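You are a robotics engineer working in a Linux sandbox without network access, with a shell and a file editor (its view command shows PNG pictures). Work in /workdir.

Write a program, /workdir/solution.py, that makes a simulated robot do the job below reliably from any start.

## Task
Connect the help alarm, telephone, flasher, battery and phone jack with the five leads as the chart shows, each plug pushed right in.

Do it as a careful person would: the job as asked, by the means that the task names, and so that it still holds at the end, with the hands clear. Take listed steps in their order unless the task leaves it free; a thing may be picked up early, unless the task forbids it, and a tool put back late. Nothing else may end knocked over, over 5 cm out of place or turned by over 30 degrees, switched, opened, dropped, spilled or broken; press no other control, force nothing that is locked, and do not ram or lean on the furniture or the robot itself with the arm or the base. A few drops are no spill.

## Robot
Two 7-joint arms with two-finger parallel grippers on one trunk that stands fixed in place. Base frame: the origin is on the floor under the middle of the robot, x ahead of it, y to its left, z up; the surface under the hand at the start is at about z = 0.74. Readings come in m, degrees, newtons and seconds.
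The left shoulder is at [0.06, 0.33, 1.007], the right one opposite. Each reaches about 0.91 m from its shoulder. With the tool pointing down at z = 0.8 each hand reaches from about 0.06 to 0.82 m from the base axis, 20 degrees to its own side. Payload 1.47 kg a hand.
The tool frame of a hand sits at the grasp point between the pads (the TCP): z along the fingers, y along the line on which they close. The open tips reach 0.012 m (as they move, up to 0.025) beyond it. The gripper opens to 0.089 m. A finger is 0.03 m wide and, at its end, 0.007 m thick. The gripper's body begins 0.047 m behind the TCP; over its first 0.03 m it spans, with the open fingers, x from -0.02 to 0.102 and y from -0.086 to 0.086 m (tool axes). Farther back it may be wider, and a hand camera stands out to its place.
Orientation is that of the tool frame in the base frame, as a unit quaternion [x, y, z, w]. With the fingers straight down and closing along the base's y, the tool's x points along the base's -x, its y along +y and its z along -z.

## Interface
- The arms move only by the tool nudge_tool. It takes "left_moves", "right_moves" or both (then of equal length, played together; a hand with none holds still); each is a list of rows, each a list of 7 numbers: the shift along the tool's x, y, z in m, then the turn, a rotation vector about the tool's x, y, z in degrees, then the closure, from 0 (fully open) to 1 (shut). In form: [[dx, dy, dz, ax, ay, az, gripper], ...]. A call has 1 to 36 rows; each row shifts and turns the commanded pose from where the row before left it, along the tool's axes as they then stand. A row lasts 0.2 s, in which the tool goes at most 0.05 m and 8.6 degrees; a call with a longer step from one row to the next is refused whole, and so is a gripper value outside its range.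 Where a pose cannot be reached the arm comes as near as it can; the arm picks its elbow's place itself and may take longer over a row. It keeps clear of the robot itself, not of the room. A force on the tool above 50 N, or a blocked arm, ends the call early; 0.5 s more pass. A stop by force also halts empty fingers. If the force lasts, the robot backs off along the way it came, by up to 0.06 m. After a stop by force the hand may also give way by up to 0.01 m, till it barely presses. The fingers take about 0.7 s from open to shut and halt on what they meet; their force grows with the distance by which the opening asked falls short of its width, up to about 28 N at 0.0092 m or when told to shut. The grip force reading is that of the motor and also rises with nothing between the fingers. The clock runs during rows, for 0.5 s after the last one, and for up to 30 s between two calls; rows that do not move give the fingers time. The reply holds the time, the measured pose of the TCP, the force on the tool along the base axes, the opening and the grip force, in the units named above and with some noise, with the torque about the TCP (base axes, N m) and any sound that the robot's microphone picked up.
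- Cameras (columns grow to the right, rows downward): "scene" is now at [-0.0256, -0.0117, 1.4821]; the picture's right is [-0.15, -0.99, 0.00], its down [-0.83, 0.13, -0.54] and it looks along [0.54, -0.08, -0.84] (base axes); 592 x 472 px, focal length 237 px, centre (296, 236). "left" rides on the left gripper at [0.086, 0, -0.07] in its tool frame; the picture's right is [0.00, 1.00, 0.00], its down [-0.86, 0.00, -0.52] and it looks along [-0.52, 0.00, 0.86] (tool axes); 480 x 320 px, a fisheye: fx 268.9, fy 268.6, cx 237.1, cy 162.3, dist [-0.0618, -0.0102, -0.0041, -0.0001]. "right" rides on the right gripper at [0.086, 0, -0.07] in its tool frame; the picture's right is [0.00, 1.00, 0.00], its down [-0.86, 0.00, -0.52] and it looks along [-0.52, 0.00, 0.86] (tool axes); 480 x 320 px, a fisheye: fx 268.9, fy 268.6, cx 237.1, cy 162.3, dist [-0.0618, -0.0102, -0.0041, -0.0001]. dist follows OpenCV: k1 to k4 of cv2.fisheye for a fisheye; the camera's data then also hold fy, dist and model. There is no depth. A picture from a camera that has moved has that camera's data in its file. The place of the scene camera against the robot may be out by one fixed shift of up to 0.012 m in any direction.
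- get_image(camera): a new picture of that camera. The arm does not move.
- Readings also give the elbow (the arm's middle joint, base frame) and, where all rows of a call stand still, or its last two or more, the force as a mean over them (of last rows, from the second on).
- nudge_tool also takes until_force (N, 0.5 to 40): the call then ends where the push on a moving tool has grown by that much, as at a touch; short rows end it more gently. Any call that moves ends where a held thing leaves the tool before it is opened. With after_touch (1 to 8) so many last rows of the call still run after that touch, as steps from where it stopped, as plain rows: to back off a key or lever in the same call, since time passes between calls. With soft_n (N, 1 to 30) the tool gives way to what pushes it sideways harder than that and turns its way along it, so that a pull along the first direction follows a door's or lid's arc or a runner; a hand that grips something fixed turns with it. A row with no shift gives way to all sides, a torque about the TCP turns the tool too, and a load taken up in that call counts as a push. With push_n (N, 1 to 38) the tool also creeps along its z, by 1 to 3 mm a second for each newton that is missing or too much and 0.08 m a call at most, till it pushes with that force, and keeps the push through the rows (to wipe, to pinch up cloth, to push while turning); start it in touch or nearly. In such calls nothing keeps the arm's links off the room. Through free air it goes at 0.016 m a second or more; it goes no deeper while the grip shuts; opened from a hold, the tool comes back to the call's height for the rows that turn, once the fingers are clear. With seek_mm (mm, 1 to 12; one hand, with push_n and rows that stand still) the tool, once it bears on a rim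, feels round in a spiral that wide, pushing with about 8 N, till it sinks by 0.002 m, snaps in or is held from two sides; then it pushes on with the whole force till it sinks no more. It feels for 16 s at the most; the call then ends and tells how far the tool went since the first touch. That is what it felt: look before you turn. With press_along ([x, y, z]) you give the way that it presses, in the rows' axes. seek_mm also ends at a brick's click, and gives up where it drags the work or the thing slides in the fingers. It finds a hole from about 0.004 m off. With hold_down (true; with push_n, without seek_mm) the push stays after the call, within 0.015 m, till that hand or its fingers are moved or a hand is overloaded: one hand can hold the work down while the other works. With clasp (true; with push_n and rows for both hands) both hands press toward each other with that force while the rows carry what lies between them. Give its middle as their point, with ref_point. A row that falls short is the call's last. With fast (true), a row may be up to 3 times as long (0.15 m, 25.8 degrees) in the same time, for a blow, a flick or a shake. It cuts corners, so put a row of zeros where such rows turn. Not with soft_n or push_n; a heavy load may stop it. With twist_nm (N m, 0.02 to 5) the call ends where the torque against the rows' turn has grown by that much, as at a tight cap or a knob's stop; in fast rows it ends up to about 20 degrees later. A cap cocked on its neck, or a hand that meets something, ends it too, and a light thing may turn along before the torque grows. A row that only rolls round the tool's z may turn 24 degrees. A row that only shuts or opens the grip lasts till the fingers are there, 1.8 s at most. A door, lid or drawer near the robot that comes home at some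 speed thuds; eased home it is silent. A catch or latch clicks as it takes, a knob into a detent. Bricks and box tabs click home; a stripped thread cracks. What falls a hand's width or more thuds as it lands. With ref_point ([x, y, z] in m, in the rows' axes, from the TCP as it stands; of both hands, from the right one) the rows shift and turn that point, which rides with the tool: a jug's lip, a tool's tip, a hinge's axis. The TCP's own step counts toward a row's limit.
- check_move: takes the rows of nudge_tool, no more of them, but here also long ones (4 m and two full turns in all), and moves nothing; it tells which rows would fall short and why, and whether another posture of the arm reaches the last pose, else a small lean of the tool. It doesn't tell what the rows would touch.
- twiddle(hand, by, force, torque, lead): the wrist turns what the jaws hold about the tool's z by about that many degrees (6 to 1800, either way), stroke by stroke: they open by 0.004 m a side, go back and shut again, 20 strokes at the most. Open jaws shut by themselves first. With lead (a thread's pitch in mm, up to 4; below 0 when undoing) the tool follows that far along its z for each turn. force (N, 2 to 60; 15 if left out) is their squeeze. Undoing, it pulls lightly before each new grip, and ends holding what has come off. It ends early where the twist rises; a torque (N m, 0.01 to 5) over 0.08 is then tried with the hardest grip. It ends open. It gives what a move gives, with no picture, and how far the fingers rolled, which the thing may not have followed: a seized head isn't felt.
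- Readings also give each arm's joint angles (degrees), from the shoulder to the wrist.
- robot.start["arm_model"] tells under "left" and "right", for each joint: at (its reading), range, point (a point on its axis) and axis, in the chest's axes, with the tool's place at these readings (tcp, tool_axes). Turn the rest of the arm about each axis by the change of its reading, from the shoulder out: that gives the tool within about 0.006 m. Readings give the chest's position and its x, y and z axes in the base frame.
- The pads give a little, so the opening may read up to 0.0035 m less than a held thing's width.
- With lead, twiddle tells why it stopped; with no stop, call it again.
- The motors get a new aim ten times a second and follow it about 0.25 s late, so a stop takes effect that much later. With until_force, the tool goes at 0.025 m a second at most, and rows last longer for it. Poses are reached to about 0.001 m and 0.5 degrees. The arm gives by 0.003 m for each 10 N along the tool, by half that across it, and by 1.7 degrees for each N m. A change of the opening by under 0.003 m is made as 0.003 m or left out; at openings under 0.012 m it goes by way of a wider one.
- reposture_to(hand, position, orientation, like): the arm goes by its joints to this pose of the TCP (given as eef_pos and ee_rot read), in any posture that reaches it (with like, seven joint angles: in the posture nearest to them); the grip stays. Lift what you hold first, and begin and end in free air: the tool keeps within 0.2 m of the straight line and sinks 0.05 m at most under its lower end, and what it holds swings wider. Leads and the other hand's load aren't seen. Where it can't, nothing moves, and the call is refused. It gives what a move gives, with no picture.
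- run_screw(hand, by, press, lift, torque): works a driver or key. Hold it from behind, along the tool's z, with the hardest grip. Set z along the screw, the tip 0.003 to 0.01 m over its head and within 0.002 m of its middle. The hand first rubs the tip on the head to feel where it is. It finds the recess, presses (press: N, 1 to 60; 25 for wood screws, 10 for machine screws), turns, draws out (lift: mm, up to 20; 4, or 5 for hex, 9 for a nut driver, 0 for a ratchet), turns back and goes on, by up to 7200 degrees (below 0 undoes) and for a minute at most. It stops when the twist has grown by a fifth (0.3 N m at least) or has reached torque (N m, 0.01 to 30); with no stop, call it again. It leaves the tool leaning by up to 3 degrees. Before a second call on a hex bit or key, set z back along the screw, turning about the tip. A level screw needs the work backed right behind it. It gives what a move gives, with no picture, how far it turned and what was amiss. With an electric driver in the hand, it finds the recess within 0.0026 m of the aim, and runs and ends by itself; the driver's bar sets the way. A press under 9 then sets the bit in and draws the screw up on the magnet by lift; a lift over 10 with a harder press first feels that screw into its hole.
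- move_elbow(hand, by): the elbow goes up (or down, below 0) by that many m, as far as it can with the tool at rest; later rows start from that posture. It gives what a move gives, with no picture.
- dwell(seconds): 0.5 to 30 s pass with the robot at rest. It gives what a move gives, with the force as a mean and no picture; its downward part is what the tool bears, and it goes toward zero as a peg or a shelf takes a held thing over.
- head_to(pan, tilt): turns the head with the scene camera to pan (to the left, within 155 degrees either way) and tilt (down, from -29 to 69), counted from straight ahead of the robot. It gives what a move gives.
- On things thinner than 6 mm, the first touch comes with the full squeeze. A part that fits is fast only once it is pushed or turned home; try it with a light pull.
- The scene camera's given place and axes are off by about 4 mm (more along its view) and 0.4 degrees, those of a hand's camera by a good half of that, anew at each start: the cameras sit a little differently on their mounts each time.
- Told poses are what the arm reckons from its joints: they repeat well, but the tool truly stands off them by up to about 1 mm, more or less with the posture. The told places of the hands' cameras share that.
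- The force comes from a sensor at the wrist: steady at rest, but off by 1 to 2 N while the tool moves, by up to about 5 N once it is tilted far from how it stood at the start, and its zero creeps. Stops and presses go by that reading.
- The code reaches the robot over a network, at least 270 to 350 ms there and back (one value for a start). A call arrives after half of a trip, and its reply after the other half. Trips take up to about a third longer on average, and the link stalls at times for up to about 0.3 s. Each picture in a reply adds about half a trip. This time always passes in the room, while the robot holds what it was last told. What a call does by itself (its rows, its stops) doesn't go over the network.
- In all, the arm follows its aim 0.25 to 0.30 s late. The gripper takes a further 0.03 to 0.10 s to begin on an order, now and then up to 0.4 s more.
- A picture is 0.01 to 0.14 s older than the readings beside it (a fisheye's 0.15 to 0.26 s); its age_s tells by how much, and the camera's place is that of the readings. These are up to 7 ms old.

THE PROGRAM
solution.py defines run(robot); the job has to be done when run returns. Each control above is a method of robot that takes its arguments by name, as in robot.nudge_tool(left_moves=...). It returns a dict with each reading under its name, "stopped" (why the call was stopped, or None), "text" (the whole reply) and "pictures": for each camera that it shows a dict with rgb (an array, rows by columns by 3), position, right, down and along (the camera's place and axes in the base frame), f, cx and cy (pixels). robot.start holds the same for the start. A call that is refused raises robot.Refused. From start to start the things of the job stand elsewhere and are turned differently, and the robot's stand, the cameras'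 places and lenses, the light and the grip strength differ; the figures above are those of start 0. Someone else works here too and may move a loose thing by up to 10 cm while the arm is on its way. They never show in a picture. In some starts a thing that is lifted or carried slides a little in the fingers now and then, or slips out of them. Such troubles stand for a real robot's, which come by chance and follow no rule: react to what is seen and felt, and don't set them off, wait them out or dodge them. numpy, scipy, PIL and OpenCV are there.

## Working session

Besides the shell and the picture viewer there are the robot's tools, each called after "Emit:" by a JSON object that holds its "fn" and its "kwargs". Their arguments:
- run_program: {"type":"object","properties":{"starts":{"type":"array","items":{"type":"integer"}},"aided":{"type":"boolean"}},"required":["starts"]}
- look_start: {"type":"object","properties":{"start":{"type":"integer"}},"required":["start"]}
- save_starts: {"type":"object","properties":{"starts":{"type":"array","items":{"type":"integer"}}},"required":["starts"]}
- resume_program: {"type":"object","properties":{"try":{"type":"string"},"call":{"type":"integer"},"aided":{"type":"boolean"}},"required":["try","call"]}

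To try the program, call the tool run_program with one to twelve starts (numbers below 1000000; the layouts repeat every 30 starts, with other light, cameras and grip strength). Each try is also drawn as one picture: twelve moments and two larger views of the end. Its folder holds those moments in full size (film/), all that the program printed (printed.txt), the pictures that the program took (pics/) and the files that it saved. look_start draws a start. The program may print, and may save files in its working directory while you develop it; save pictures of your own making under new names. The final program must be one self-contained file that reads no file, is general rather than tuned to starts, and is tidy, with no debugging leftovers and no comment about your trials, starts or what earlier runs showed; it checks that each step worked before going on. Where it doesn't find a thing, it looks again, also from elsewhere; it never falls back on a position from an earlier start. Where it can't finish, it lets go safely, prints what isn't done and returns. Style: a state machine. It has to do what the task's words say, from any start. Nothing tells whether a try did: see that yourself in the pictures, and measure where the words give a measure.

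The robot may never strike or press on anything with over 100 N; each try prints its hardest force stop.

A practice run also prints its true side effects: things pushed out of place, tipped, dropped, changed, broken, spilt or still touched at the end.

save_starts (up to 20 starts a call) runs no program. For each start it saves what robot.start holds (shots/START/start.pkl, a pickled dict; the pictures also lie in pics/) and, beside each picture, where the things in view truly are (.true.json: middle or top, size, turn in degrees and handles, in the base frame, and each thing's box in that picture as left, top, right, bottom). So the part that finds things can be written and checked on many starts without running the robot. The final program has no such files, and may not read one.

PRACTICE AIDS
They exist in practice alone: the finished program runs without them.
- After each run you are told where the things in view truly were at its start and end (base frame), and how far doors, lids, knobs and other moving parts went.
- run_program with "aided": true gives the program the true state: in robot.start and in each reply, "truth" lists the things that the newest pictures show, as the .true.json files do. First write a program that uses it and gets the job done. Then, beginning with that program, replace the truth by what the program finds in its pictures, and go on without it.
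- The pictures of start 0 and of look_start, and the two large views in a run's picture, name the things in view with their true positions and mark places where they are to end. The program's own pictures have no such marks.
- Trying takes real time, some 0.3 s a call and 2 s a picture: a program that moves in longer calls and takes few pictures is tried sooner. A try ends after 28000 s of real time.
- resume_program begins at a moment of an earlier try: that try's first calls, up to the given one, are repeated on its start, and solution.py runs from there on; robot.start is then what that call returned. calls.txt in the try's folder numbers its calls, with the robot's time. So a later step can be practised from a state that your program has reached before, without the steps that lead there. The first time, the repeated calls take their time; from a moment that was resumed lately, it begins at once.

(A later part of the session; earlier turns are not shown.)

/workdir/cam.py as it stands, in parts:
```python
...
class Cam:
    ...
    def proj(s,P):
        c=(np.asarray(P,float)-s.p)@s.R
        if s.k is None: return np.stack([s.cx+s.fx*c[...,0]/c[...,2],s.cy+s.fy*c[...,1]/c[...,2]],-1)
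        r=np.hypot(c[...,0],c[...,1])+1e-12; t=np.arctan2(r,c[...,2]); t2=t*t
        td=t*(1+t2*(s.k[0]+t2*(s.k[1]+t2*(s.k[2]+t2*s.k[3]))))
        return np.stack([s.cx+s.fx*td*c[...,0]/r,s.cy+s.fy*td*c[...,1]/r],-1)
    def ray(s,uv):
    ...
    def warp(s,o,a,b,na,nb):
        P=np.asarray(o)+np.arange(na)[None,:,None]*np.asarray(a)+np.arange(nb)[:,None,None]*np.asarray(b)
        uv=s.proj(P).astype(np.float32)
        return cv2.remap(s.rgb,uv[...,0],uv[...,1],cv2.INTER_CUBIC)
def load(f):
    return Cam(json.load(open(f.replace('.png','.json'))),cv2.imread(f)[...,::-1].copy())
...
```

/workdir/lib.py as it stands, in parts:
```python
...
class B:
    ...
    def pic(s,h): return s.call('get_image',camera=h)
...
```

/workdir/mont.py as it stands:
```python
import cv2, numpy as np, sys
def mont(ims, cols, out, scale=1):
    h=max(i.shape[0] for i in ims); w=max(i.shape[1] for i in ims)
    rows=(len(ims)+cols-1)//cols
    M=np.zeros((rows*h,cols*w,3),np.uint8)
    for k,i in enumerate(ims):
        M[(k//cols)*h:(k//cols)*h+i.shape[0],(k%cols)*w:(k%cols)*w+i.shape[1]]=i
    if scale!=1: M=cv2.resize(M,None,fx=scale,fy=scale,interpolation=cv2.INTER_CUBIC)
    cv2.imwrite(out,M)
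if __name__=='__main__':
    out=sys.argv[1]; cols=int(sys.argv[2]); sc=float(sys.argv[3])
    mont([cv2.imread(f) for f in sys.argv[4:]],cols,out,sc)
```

View /workdir/v/m.png

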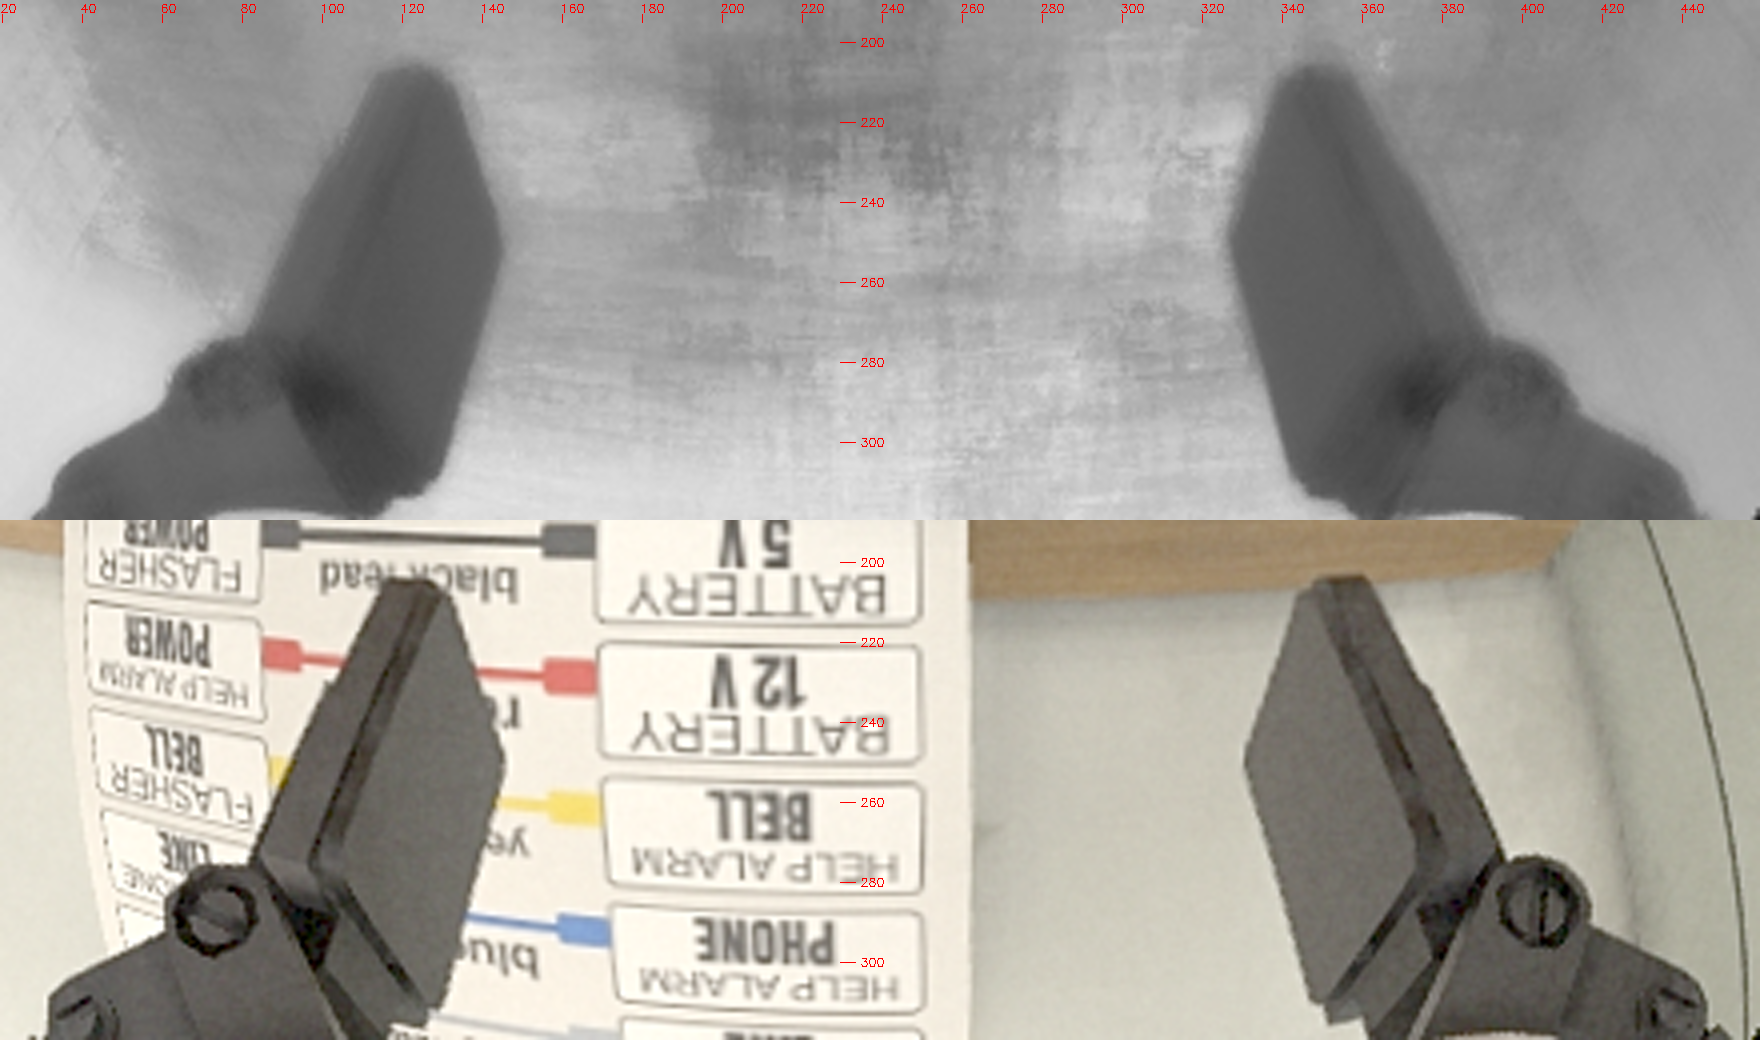

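```bash
cd /workdir; cat > cal1.py <<'E'
import cv2, numpy as np, glob, json, pickle
from cam import *
from scipy.spatial.transform import Rotation as Rot
from scipy.ndimage import map_coordinates as mc
from scipy.optimize import minimize
np.set_printoptions(suppress=True,precision=4,linewidth=160)
def toolcam(pic,p,q):
    R=Rot.from_quat(q).as_matrix(); d=dict(pic)
    d['position']=R.T@(np.array(pic['position'])-p)
    for k in ('right','down','along'): d[k]=R.T@np.array(pic[k])
    return Cam(d)
pics=[]
for s in range(30):
    st=pickle.load(open(f'shots/{s}/start.pkl','rb'))
    for h in ('left','right'): pics.append((s,h,toolcam(st['pictures'][h],np.array(st[h+'_eef_pos']),st[h+'_ee_rot'])))
for d in sorted(glob.glob('runs/009_*')):
    L=pickle.load(open(d+'/log.pkl','rb')); last=L[0][2]
    for n,k,r in L:
        if 'left_eef_pos' in r: last=r
        if n=='get_image' and k['camera']!='scene':
            h=k['camera']; pics.append((int(d.split('start')[1]),h,toolcam(r['pictures'][h],np.array(last[h+'_eef_pos']),last[h+'_ee_rot'])))
print(np.array([c.p for _,_,c in pics]).mean(0),np.array([c.p for _,_,c in pics]).std(0)); print(pics[0][2].R, np.array([c.R for _,_,c in pics]).std(0).max())
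c0=pics[0][2]
def on(uv,ax,val):
    d=c0.ray(uv); return c0.p+d*(val-c0.p[ax])/d[ax]
if __name__=='__main__':
  for nm,uv,ax,val in [('padtip near',(339.5,213),1,.0444),('padtip far',(327.5,246),1,.0444),('padfar0',(328,256),1,.0444),('padfar1',(341,301),1,.0444),('outer0',(376,243),0,.015),('outer1',(388,268),0,.015),('tip0',(345,205),0,.015),('tip1',(352,205),0,.015),('o0',(359,213),0,.015),('o1',(366,226),0,.015),('knuckle',(400,275),0,.015),('link0',(420,296),0,.015),('link1',(433,302),0,.015)]:
    P=on(uv,ax,val); print(nm,P,c0.proj(P*[1,-1,1]))
E
python3 cal1.py
```

```text
[ 0.0852  0.0003 -0.0707] [0.0002 0.0003 0.0006]
[[-0.0011 -0.8561 -0.5168]
 [ 1.     -0.0014  0.0003]
 [-0.001  -0.5168  0.8561]] 0.0011708012778185754
padtip near [0.0111 0.0444 0.0096] [134.2846 213.2694]
padtip far [-0.0119  0.0444  0.0106] [146.4198 246.2287]
padfar0 [-0.0148  0.0444  0.0064] [145.9485 256.2262]
padfar1 [-0.014   0.0444 -0.0211] [133.0478 301.2316]
outer0 [ 0.015   0.0524 -0.0134] [ 97.867  243.3386]
outer1 [ 0.015   0.0529 -0.0262] [ 85.9336 268.3418]
tip0 [0.015  0.0462 0.0102] [128.7625 205.2875]
tip1 [0.015  0.0496 0.0099] [121.7741 205.3063]
o0 [0.015  0.0511 0.0044] [114.795  213.3196]
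o1 [ 0.015   0.0514 -0.0036] [107.8236 226.3281]
knuckle [ 0.015   0.0568 -0.0305] [ 73.9776 275.3623]
link0 [ 0.015   0.0619 -0.0421] [ 54.0782 296.3814]
link1 [ 0.015  0.067 -0.047] [ 41.1351 302.4033]
```

```bash
cd /workdir; cat > cal2.py <<'E'
from cal1 import *
print([ (s,h,np.round(c.p*1000,1)) for s,h,c in pics[:4]+pics[60:68]])
NOM=pics[60][2]
SEG=[((.011,.0444,.0098),(-.011,.0444,.0106),8),((-.0146,.0444,.006),(-.0142,.0444,-.020),10),((.015,.0524,-.011),(.015,.0529,-.025),7),((.015,.0511,.006),(.015,.0514,-.003),4),((.015,.0467,.0103),(.015,.0492,.0101),3),((.015,.0625,-.0425),(.015,.0665,-.0467),4),((.015,.056,-.0305),(.015,.058,-.0308),3)]
SEG=[[np.array(a),np.array(b),n] for a,b,n in SEG]
def model(SEG):
    P=[];N=[];I=[]
    for i,(a,b,n) in enumerate(SEG):
        for m in ([1,1,1],[1,-1,1]):
            t=np.linspace(0,1,n)[:,None]; p=(a+(b-a)*t)*m
            d=NOM.proj(p+(b-a)*m*1e-3)-NOM.proj(p); nn=d[:,::-1]*[1,-1]/np.linalg.norm(d,axis=1)[:,None]
            inside=NOM.proj(np.array([0.006,.0444,-.008])*m if i<5 else np.array([.015,.056,-.044])*m)
            nn*=np.sign(((NOM.proj(p)-inside)*nn).sum(1).mean())
            P.append(p);N.append(nn);I+=[(i,tt) for tt in t[:,0]]
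    return np.vstack(P),np.vstack(N),np.array(I)
def fit(c,P,N):
    g=cv2.GaussianBlur(np.sqrt(c.rgb.astype(np.float32).mean(2)),(0,0),1.0)
    def sc(T):
        uv=NOM.proj(P[None]-T[:,None,:3])+N*T[:,None,3:]*1000
        f=lambda w:mc(g,[w[...,1],w[...,0]],order=1,mode='nearest')
        a,b=f(uv+1.5*N),f(uv-1.5*N)
        return np.tanh((a-b)/4).mean(1)
    best=np.zeros(4)
    for st,n in ((.001,7),(.0004,2),(.00015,2),(.00005,2)):
        a=np.arange(-n,n+1)*st; T=np.stack(np.meshgrid(a,a,a,a*(n<5)[()] if 0 else (a if n<5 else [0]),indexing='ij'),-1).reshape(-1,4)+best
        s=sc(T); best=T[s.argmax()]
    uv=NOM.proj(P-best[:3])+N*best[3]*1000; o=np.arange(-2,2.01,.1)
    w=uv[:,None]+N[:,None]*o[None,:,None]; f=lambda w:mc(g,[w[...,1],w[...,0]],order=1,mode='nearest')
    r=f(w+N[:,None])-f(w-N[:,None])
    return best,s.max(),o[r.argmax(1)],r.max(1)
for it in range(3):
    P,N,I=model(SEG)
    F=[fit(c,P,N) for _,_,c in pics]
    T=np.array([f[0] for f in F]); S=np.array([f[1] for f in F]); r=np.array([f[2] for f in F]); w=np.array([f[3] for f in F])
    keys=sorted(set((s,h) for s,h,_ in pics)); Tm=np.array([np.mean([t for t,(s,h,_) in zip(T,pics) if (s,h)==k],0) for k in keys])
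    print('mean',Tm.mean(0)*1000,'std',Tm.std(0)*1000,'score',np.percentile(S,[0,5,50]))
    res=np.array([np.mean(r[w[:,j]>1.5,j]) for j in range(len(P))])
    for i,sg in enumerate(SEG):
        m=I[:,0]==i; k=np.polyfit(I[m,1],res[m],1) if i not in(4,6) else [0,res[m].mean()]; n=sg[2]; j=np.where(m)[0]
        print(i,np.polyval(k,[0,1]).round(2),res[m][:n].mean().round(2),res[m][n:].mean().round(2),end=' | ')
        for e,jj in ((0,j[0]),(1,j[n-1])):
            sh=Tm.mean(0)[:3]*[1,0,1]
            uv=NOM.proj(sg[e]-sh)+N[jj]*(np.polyval(k,e)+Tm.mean(0)[3]*1000); ax=1 if i<2 else 0
            d=NOM.ray(uv); sg[e]=NOM.p+d*(sg[e][ax]-NOM.p[ax])/d[ax]
    print()
for a,b,n in SEG: print((a*1000).round(2),(b*1000).round(2),n)
for i in range(60,60+36): print(pics[i][:2],(T[i]*1000).round(2),S[i].round(2))
pickle.dump((SEG,T,[(s,h) for s,h,_ in pics]),open('cal.pkl','wb'))
E
time python3 cal2.py
```

```text
[ 0.0852  0.0003 -0.0707] [0.0002 0.0003 0.0006]
[[-0.0011 -0.8561 -0.5168]
 [ 1.     -0.0014  0.0003]
 [-0.001  -0.5168  0.8561]] 0.0011708012778185754
[(0, 'left', array([ 85.6,   0.1, -71.3])), (0, 'right', array([ 85. ,   0.5, -70.2])), (1, 'left', array([ 84.9,   0.1, -71.4])), (1, 'right', array([ 85.3,   0.6, -70.1])), (31, 'left', array([ 85.3,   0.1, -71.1])), (31, 'right', array([ 85.2,   0.2, -70.2])), (31, 'left', array([ 85.3,   0.1, -71.2])), (31, 'right', array([ 85.2,   0.5, -70.2])), (31, 'left', array([ 85.5,  -0.2, -71.4])), (31, 'right', array([ 85.3,   0.7, -70.1])), (32, 'left', array([ 85.3,   0.2, -71.3])), (32, 'right', array([ 85.2,   0.5, -70.2]))]
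mean [-0.524  -0.1325  0.7948  0.2454] std [1.665  1.3519 2.2156 0.1402] score [0.4151 0.5107 0.6372]
0 [ 0.51 -0.39] 0.09 0.03 | 1 [-0.29  0.06] -0.09 -0.14 | 2 [ 0.17 -0.67] -0.23 -0.26 | 3 [0.78 0.3 ] 0.54 0.54 | 4 [-0.5 -0.5] -0.48 -0.52 | 5 [0.17 0.4 ] 0.28 0.29 | 6 [-0.02 -0.02] -0.12 0.07 | 
mean [ 0.0042 -0.1327  0.073   0.0746] std [1.6794 1.3623 2.2464 0.1451] score [0.4231 0.5167 0.648 ]
0 [ 0.03 -0.03] 0.03 -0.04 | 1 [-0.08 -0.07] -0.04 -0.11 | 2 [-0.04 -0.05] -0.02 -0.06 | 3 [-0.02 -0.02] -0.01 -0.02 | 4 [0.02 0.02] 0.04 -0.0 | 5 [0.04 0.04] 0.04 0.05 | 6 [0.05 0.05] -0.03 0.14 | 
mean [ 0.0145 -0.1331  0.0506  0.0627] std [1.6799 1.3613 2.249  0.146 ] score [0.4239 0.517  0.6483]
0 [-0.01 -0.01] 0.02 -0.05 | 1 [-0.07 -0.07] -0.04 -0.1 | 2 [-0.04 -0.05] -0.02 -0.06 | 3 [-0.03 -0.05] -0.03 -0.04 | 4 [0.04 0.04] 0.06 0.02 | 5 [0.04 0.04] 0.03 0.05 | 6 [0.06 0.06] -0.02 0.13 | 
[10.91 44.4   9.74] [-10.45  44.4    9.63] 8
[-14.03  44.4    5.04] [-14.01  44.4  -20.77] 10
[ 15.    53.02 -11.41] [ 15.    53.11 -25.63] 7
[15.   52.07  5.92] [15.   52.09 -3.3 ] 4
[15.   47.03  9.93] [15.   49.54  9.73] 3
[ 15.    63.18 -43.03] [ 15.    67.31 -47.2 ] 4
[ 15.    56.47 -30.92] [ 15.    58.48 -31.22] 3
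(31, 'left') [-1.6 -1.1  1.2  0. ] 0.8
(31, 'right') [ 0.25 -1.45  0.4  -0.15] 0.78
(31, 'left') [-1.65 -1.15  1.65  0.25] 0.61
(31, 'right') [ 0.15 -1.45  0.35 -0.2 ] 0.64
(31, 'left') [-1.65 -1.1   1.25  0.05] 0.71
(31, 'right') [ 0.2  -1.45  0.3  -0.15] 0.71
(32, 'left') [-0.1  -0.75 -0.05  0.1 ] 0.82
(32, 'right') [-0.2  1.3  3.4 -0.2] 0.82
(32, 'left') [-0.3 -0.7  0.2  0.1] 0.65
(32, 'right') [-0.2   1.3   3.55  0.  ] 0.62
(32, 'left') [-0.15 -0.75  0.1   0.2 ] 0.74
(32, 'right') [-0.15  1.3   3.3  -0.15] 0.72
(33, 'left') [-0.8   1.85 -2.1  -0.05] 0.62
(33, 'right') [ 2.8 -1.9 -7.6  0. ] 0.75
(33, 'left') [-0.6   2.   -1.95  0.4 ] 0.55
(33, 'right') [ 2.8  -1.85 -7.5   0.1 ] 0.62
(33, 'left') [-0.85  1.8  -2.05 -0.05] 0.58
(33, 'right') [ 2.9  -1.85 -7.35  0.2 ] 0.64
(34, 'left') [ 0.5 -2.7  0.2 -0.1] 0.66
(34, 'right') [-1.   -1.35  1.8   0.  ] 0.8
(34, 'left') [ 0.5 -2.7  0.2 -0.1] 0.54
(34, 'right') [-1.   -1.35  1.7   0.  ] 0.72
(34, 'left') [ 0.5  -2.65  0.3  -0.1 ] 0.61
(34, 'right') [-0.95 -1.35  1.8   0.  ] 0.69
(35, 'left') [-1.05 -1.25 -0.9  -0.1 ] 0.68
(35, 'right') [ 0.75 -1.8  -2.55  0.1 ] 0.73
(35, 'left') [-1.05 -1.25 -0.85 -0.1 ] 0.55
(35, 'right') [ 0.75 -1.8  -2.45  0.15] 0.54
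(35, 'left') [-0.85 -1.35 -1.3  -0.05] 0.65
(35, 'right') [ 0.75 -1.8  -2.5   0.1 ] 0.67
(36, 'left') [1.3  1.15 1.6  0.1 ] 0.79
(36, 'right') [ 0.15 -0.1  -0.9   0.  ] 0.85
(36, 'left') [1.3  1.1  1.55 0.2 ] 0.64
(36, 'right') [ 0.   -0.15 -0.55  0.15] 0.71
(36, 'left') [ 1.3   1.2   1.3  -0.05] 0.75
(36, 'right') [ 0.2  -0.1  -0.85  0.05] 0.79
real	0m21.399s
user	0m20.125s
sys	0m1.451s
```

```bash
cd /workdir
cat > data.py <<'E'
import pickle, glob, numpy as np
from cam import *
from scipy.spatial.transform import Rotation as Rot
np.set_printoptions(suppress=True,precision=3,linewidth=170)
SEG,T,KEY=pickle.load(open('cal.pkl','rb'))
NOMP=np.array([.0853,.0001,-.0711])
def pics009():
    out=[]
    for d in sorted(glob.glob('runs/009_*')):
        s=int(d.split('start')[1]); L=pickle.load(open(d+'/log.pkl','rb')); last=L[0][2]; tr={}
        for n,k,r in L:
            for t in r.get('truth',[]): tr[(t['name'],tuple(t['centre']))]=t
        i=0
        for n,k,r in L:
            if 'left_eef_pos' in r: last=r
            if n=='get_image' and k['camera']!='scene':
                h=k['camera']; R=Rot.from_quat(last[h+'_ee_rot']).as_matrix(); p=np.array(last[h+'_eef_pos'])
                t=np.median([x for x,kk in zip(T,KEY) if kk==(s,h)],0)[:3]
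                pic=dict(r['pictures'][h]); pic['position']=p+R@(NOMP+t)
                out.append(dict(s=s,h=h,pose='ABC'[i//2],cam=Cam(pic),truth=list(tr.values()),p=p,R=R,pic=pic)); i+=1
    return out
E
python3 - <<'E'
from data import *
D=pics009()
names=set(t['name'] for d in D for t in d['truth']); print(names)
for t in D[0]['truth']:
    if 'plug' not in t['name'] and 'lead' not in t['name']: print(t)
from collections import defaultdict
S=defaultdict(list); W=[]
for d in D:
    c=d['cam']; im=cv2.GaussianBlur(c.rgb.astype(np.float32),(0,0),0.8)
    x=im[:200,60:420].reshape(-1,3)+4; lr=np.log(x[:,0]/x[:,2]); m=(lr>0.5)&(lr<1.6)&(x[:,0]>x[:,1]*1.15)&(x[:,1]>x[:,2]*1.15)
    w=np.median(x[m],0); W.append(w)
    def samp(P):
        uv=c.proj(P)
        if 40<uv[0]<440 and 3<uv[1]<200:
            v=cv2.getRectSubPix(im,(1,1),tuple(map(float,uv)))[0,0]+4; l=np.log(v/w); return [l.mean(),l[0]-l[2],l[1]-(l[0]+l[2])/2]
    for t in d['truth']:
        a=np.radians(t.get('yaw',0)+90); f=np.array([np.cos(a),np.sin(a),0]); l=np.array([-f[1],f[0],0])
        if 'plug' in t['name']: v=samp(np.array(t['centre'])+[0,0,.005]-f*.002); v and S[t['name']].append(v)
        elif 'size' in t and t['tilt']==0:
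            P=np.array(t['centre'])-f*t['size'][1]/2; P[2]=.757; v=samp(P); v and S[t['name']].append(v)
W=np.array(W); l=np.log(W); print('wood',np.percentile(W,[0,50,100],axis=0),np.percentile(np.c_[l[:,0]-l[:,2],l[:,1]-(l[:,0]+l[:,2])/2],[0,5,50,95,100],axis=0).T)
for k,v in S.items(): print(k,len(v)); print(np.percentile(v,[2,15,50,85,98],axis=0).T)
E
```

```text
{'big button telephone', 'grey lead', 'blue lead', 'help alarm unit', 'red lead', 'black lead', 'backup power pack', 'grey plug', 'yellow plug', 'red plug', 'black plug', 'blue plug', 'yellow lead'}
{'name': 'backup power pack', 'centre': [0.663, -0.16, 0.784], 'size': [0.12, 0.16, 0.087], 'yaw': -78.0, 'tilt': 0, 'foot_top_z': [0.74, 0.827]}
{'name': 'big button telephone', 'centre': [0.597, 0.238, 0.795], 'size': [0.15, 0.15, 0.109], 'yaw': -77.0, 'tilt': 0, 'foot_top_z': [0.74, 0.849]}
wood [[ 77.409  57.43   35.905]
 [105.508  79.357  50.57 ]
 [134.716 104.469  68.91 ]] [[0.632 0.635 0.728 0.829 0.843]
 [0.042 0.054 0.081 0.1   0.109]]
red plug 102
[[-0.295 -0.231 -0.145 -0.065  0.038]
 [ 0.111  0.365  0.507  0.58   0.682]
 [-0.582 -0.564 -0.537 -0.46  -0.303]]
big button telephone 20
[[ 0.186  0.241  0.333  0.453  0.547]
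 [-0.418 -0.407 -0.366 -0.337 -0.308]
 [-0.029 -0.024 -0.016 -0.008  0.005]]
yellow plug 47
[[0.147 0.178 0.266 0.334 0.449]
 [0.395 0.548 0.642 0.746 0.805]
 [0.301 0.357 0.419 0.47  0.5  ]]
black plug 71
[[-0.846 -0.74  -0.57  -0.436 -0.268]
 [-0.704 -0.686 -0.646 -0.548 -0.415]
 [-0.098 -0.087 -0.076 -0.065 -0.06 ]]
backup power pack 29
[[-1.28  -1.204 -1.097 -0.98  -0.652]
 [-0.516 -0.464 -0.394 -0.231 -0.161]
 [-0.165 -0.129 -0.087 -0.063 -0.054]]
grey plug 76
[[ 0.31   0.413  0.472  0.545  0.609]
 [-0.809 -0.784 -0.751 -0.721 -0.708]
 [-0.087 -0.081 -0.071 -0.06  -0.048]]
blue plug 53
[[-0.163 -0.045  0.07   0.15   0.234]
 [-1.785 -1.764 -1.621 -1.519 -1.336]
 [-0.148 -0.131 -0.117 -0.102 -0.089]]
help alarm unit 16
[[ 0.322  0.38   0.439  0.588  0.623]
 [-0.586 -0.57  -0.56  -0.531 -0.526]
 [-0.082 -0.07  -0.06  -0.053 -0.051]]
```

```bash
cd /workdir; cat >> data.py <<'E'
RM=np.array([[0,-.8561,-.5168],[1,0,0],[0,-.5168,.8561]])
def calcam(f,s,h):
    c=load(f); R=c.R@RM.T; t=np.median([x for x,kk in zip(T,KEY) if kk==(s,h)],0)[:3]
    told={'left':[.0853,.0001,-.0712],'right':[.0852,.0005,-.0702]}[h]
    c.p=c.p+R@(NOMP+t-told); return c
E
python3 - <<'E'
from data import *
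from mont import mont
print([(k,t*1000) for k,t in zip(KEY,T) if k[0]==0])
ims=[]
for h,ns in (('left',(3,7,10,14,17,21)),('right',(26,29,33,36,40,44))):
    for n in ns:
        f=f'runs/004_start0/pics/{n:03d}_{h}.png'; c=calcam(f,0,h); im=cv2.imread(f); cv2.putText(im,f'{n} {c.p}',(5,12),0,.4,(0,255,0)); ims.append(im)
mont(ims,3,'v/m.png',1)
E
```

```text
[((0, 'left'), array([-0.8 ,  0.  ,  2.95,  0.2 ])), ((0, 'right'), array([ 2.85, -0.85, -2.75,  0.15]))]
```

View /workdir/v/m.png

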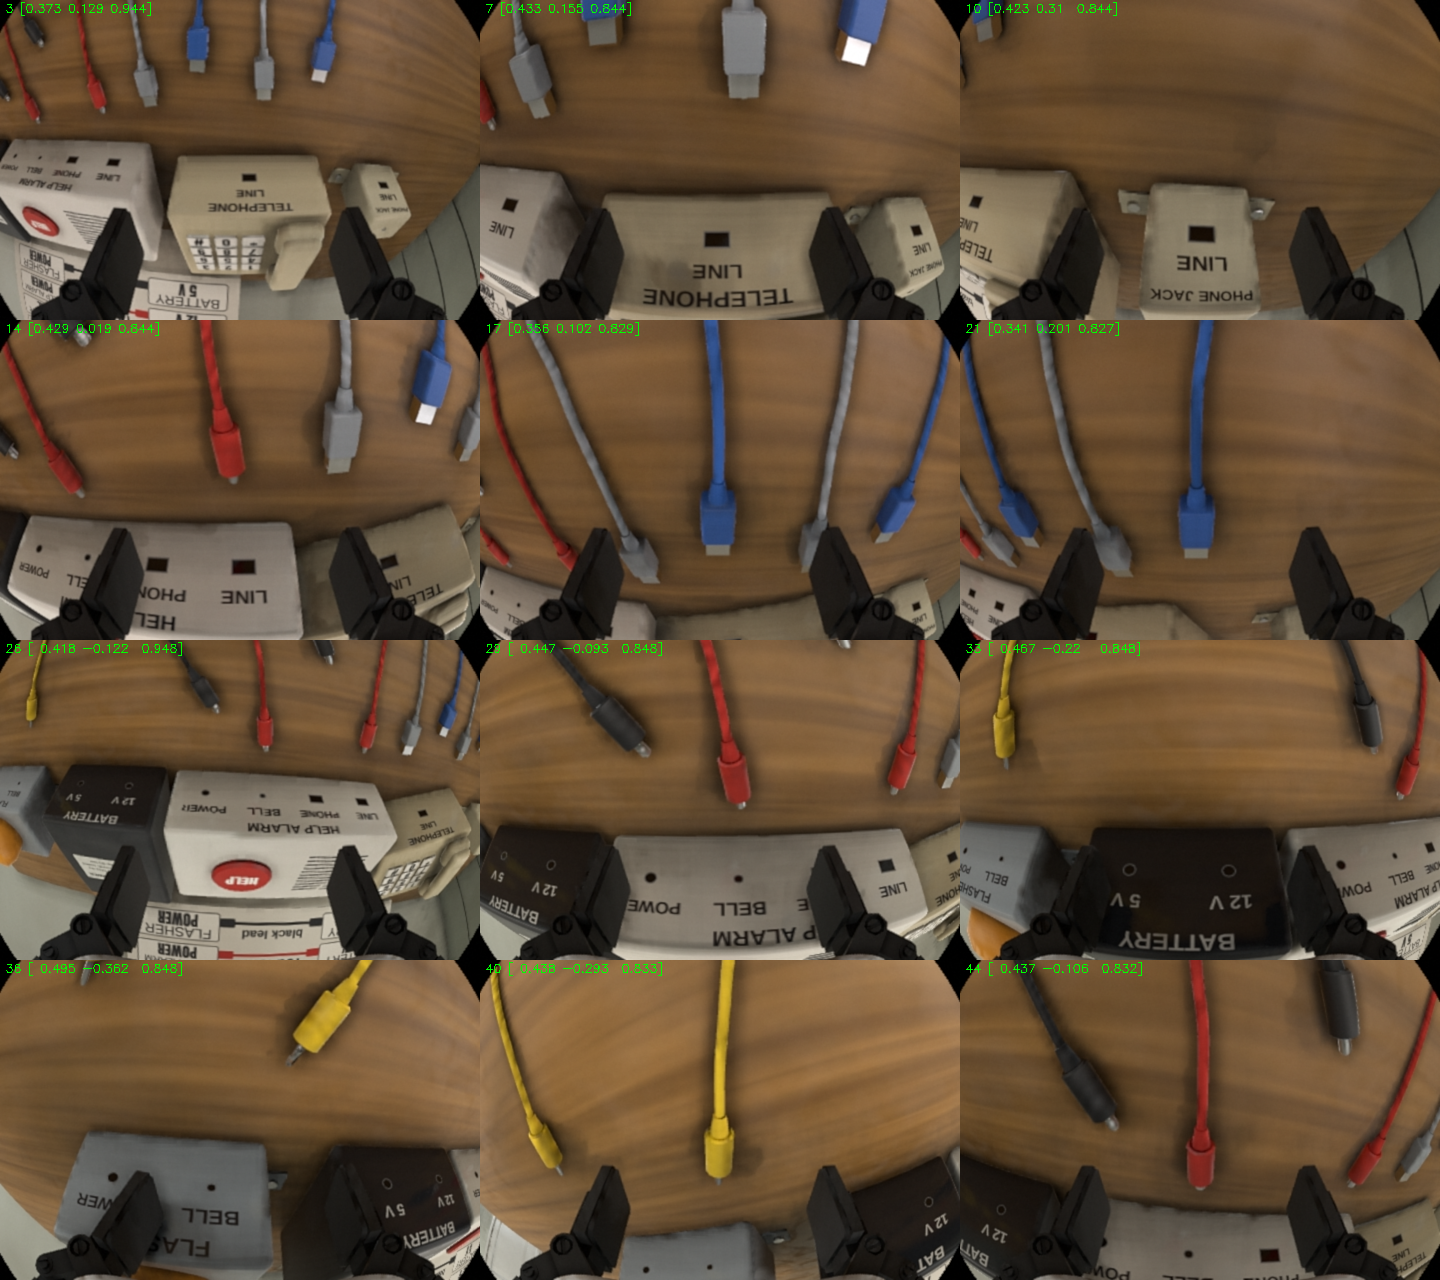

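```bash
cd /workdir; python3 - <<'E'
from data import *
from mont import mont
import json
C={}
for h,ns in (('left',(3,7,10,14,17,21)),('right',(26,29,33,36,40,44))):
    for n in ns: C[n]=calcam(f'runs/004_start0/pics/{n:03d}_{h}.png',0,h)
def blob(n,uv,r=8):
    c=C[n]; g=c.rgb.astype(float).mean(2); u,v=map(int,uv)
    for _ in range(3):
        p=g[v-r:v+r+1,u-r-4:u+r+5]; bg=np.median(np.r_[p[0],p[-1],p[:,0],p[:,-1]]); w=np.clip((bg-p)/(bg-p.min())-.25,0,.5)
        yy,xx=np.indices(p.shape); uu=(w*xx).sum()/w.sum()+u-r-4; vv=(w*yy).sum()/w.sum()+v-r; u,v=int(round(uu)),int(round(vv))
    return c,np.array([uu,vv])
O={'tel':[(3,(249,177),6),(7,(237,239),11),(14,(389,241),8)],'jack':[(3,(383,185),6),(7,(436,230),8),(10,(241,234),11)],
'aline':[(3,(113,162),6),(7,(30,204),9),(14,(243,247),11),(26,(362,162),6),(29,(406,224),9)],'aphone':[(3,(72,160),5),(14,(157,245),10),(26,(316,159),6),(44,(310,295),10)],
'abell':[(26,(263,156),4),(29,(258,239),7),(44,(228,294),7)],'apow':[(14,(38,229),6),(26,(205,153),5),(29,(170,237),8),(33,(352,224),7)],
'fbell':[(33,(41,219),4),(36,(211,228),7),(40,(230,307),6)],'fpow':[(36,(113,218),7),(40,(166,309),7)]}
X={}
for k,o in O.items():
    ob=[blob(*a) for a in o]; P,r=tri(ob); X[k]=P; print(k,(P*1000).round(1),np.abs(r).max(),[ (c.onz(uv,.776)[:2]*1000).round(1).tolist() for c,uv in ob])
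for t in json.load(open('shots/0/pics/000_scene.true.json'))if 0 else []: print(t)
import glob; f=glob.glob('shots/0/pics/*scene.true.json')[0]; tr=json.load(open(f)); tr=tr if isinstance(tr,list) else tr['things']
for t in tr:
    if 'size' in t and 'plug' not in t['name']:
        a=np.radians(t['yaw']+90); fw=np.array([np.cos(a),np.sin(a),0]); print(t['name'],t['centre'],t['size'],t['yaw']+90,np.array(t['centre'])-fw*t['size'][1]/2)
pickle.dump(X,open('sock0.pkl','wb'))
E
```

```text
tel [613.4 190.  745. ] 9.8 [[560.6, 180.8], [560.6, 181.4], [569.6, 140.1]]
jack [544.8 337.7 775.7] 1.1 [[544.2, 336.5], [543.9, 336.7], [545.5, 338.0]]
aline [572.4  42.  773.1] 4.3 [[567.8, 46.1], [568.2, 45.8], [570.2, 39.1], [567.3, 37.9], [568.2, 37.7]]
aphone [578.6 -11.  773.7] 3.7 [[574.8, -5.8], [577.6, -12.9], [574.3, -13.4], [574.8, -13.8]]
abell [581.  -64.8 776.2] 0.2 [[581.1, -64.6], [581.7, -64.6], [581.4, -64.8]]
apow [ 602.1 -121.6  767.6] 10.6 [[592.0, -117.1], [588.0, -115.8], [588.4, -115.6], [586.7, -140.4]]
fbell [ 618.3 -350.4  775.1] 0.7 [[616.1, -348.7], [617.5, -350.5], [614.8, -349.3]]
fpow [ 625.6 -406.7  774.4] 0.5 [[623.4, -405.7], [619.9, -403.5]]
big button telephone [0.634, 0.197, 0.795] [0.15, 0.15, 0.109] 12.0 [0.561 0.181 0.795]
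```

```bash
cd /workdir; python3 - <<'E'
from data import *
from mont import mont
C={}
for h,ns in (('left',(3,7,10,14,17,21)),('right',(26,29,33,36,40,44))):
    for n in ns: C[n]=calcam(f'runs/004_start0/pics/{n:03d}_{h}.png',0,h)
D=pics009()
def face(c,o,yaw,W):
    a=np.radians(yaw); l=np.array([-np.sin(a),np.cos(a),0]); s=.00025
    im=c.warp(np.array([*o,.74+.095])+l*(W/2+.02),-l*s,[0,0,-s],int((W+.04)/s),int(.105/s))[...,::-1]
    im=np.ascontiguousarray(np.clip((im/255.)**.7*300,0,255).astype(np.uint8))
    for y in range(-120,121,10):
        u=int((W/2+.02-y/1000)/s); cv2.line(im,(u,0),(u,6),(0,0,255)); cv2.line(im,(u,372),(u,388),(0,0,255))
        if y%20==0: cv2.putText(im,str(y),(u-10,18),0,.4,(0,255,255))
    for z in range(0,95,10):
        v=int((.095-z/1000)/s); cv2.line(im,(0,v),(8,v),(0,0,255)); cv2.putText(im,str(z),(10,v+4),0,.4,(0,255,255))
    return im
def ed(c,a,b):
    A,B=c.onz(np.array([a,b],float),.74); d=B-A; y=np.degrees(np.arctan2(-d[0],d[1])); print(A,B,np.linalg.norm(d),y); return y
y=ed(C[10],(192,183.5),(287,187))
j=face(C[10],(.5455,.338),y,.06)
t=face(C[3],(.5606,.181),12,.15)
A,B=C[26].onz(np.array([(205,153),(362,162)],float),.776); d=B-A; ya=np.degrees(np.arctan2(-d[0],d[1])); print(np.linalg.norm(d),ya)
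a=face(C[26],(A+B)[:2]/2,ya,.22)
A,B=C[33].onz(np.array([(169,229.5),(269,230.5)],float),.776); d=B-A; yb=np.degrees(np.arctan2(-d[0],d[1])); print(np.linalg.norm(d),yb)
b=face(C[33],(A+B)[:2]/2,yb,.12)
d=[d for d in D if d['s']==36 and d['h']=='right' and d['pose']=='C'][0]
A,B=C[36].onz(np.array([(113,218),(211,228)],float),.776); d=B-A; yf=np.degrees(np.arctan2(-d[0],d[1])); print(np.linalg.norm(d),yf)
f=face(C[36],(A+B)[:2]/2,yf,.11); f2=face(C[33],(A+B)[:2]/2,yf,.11)
r1=np.hstack([j,t,b]); r2=np.hstack([a,f]); r3=f2
mont([r1,r2,r3],1,'v/m.png',1)
E
```

```text
[0.554 0.309 0.74 ] [0.545 0.368 0.74 ] 0.0594737285049878 8.571566039566987
0.15613965058614276 7.71091772132272
0.05596833683761815 6.4378630327469635
0.055673342062809626 6.36214579968781
```

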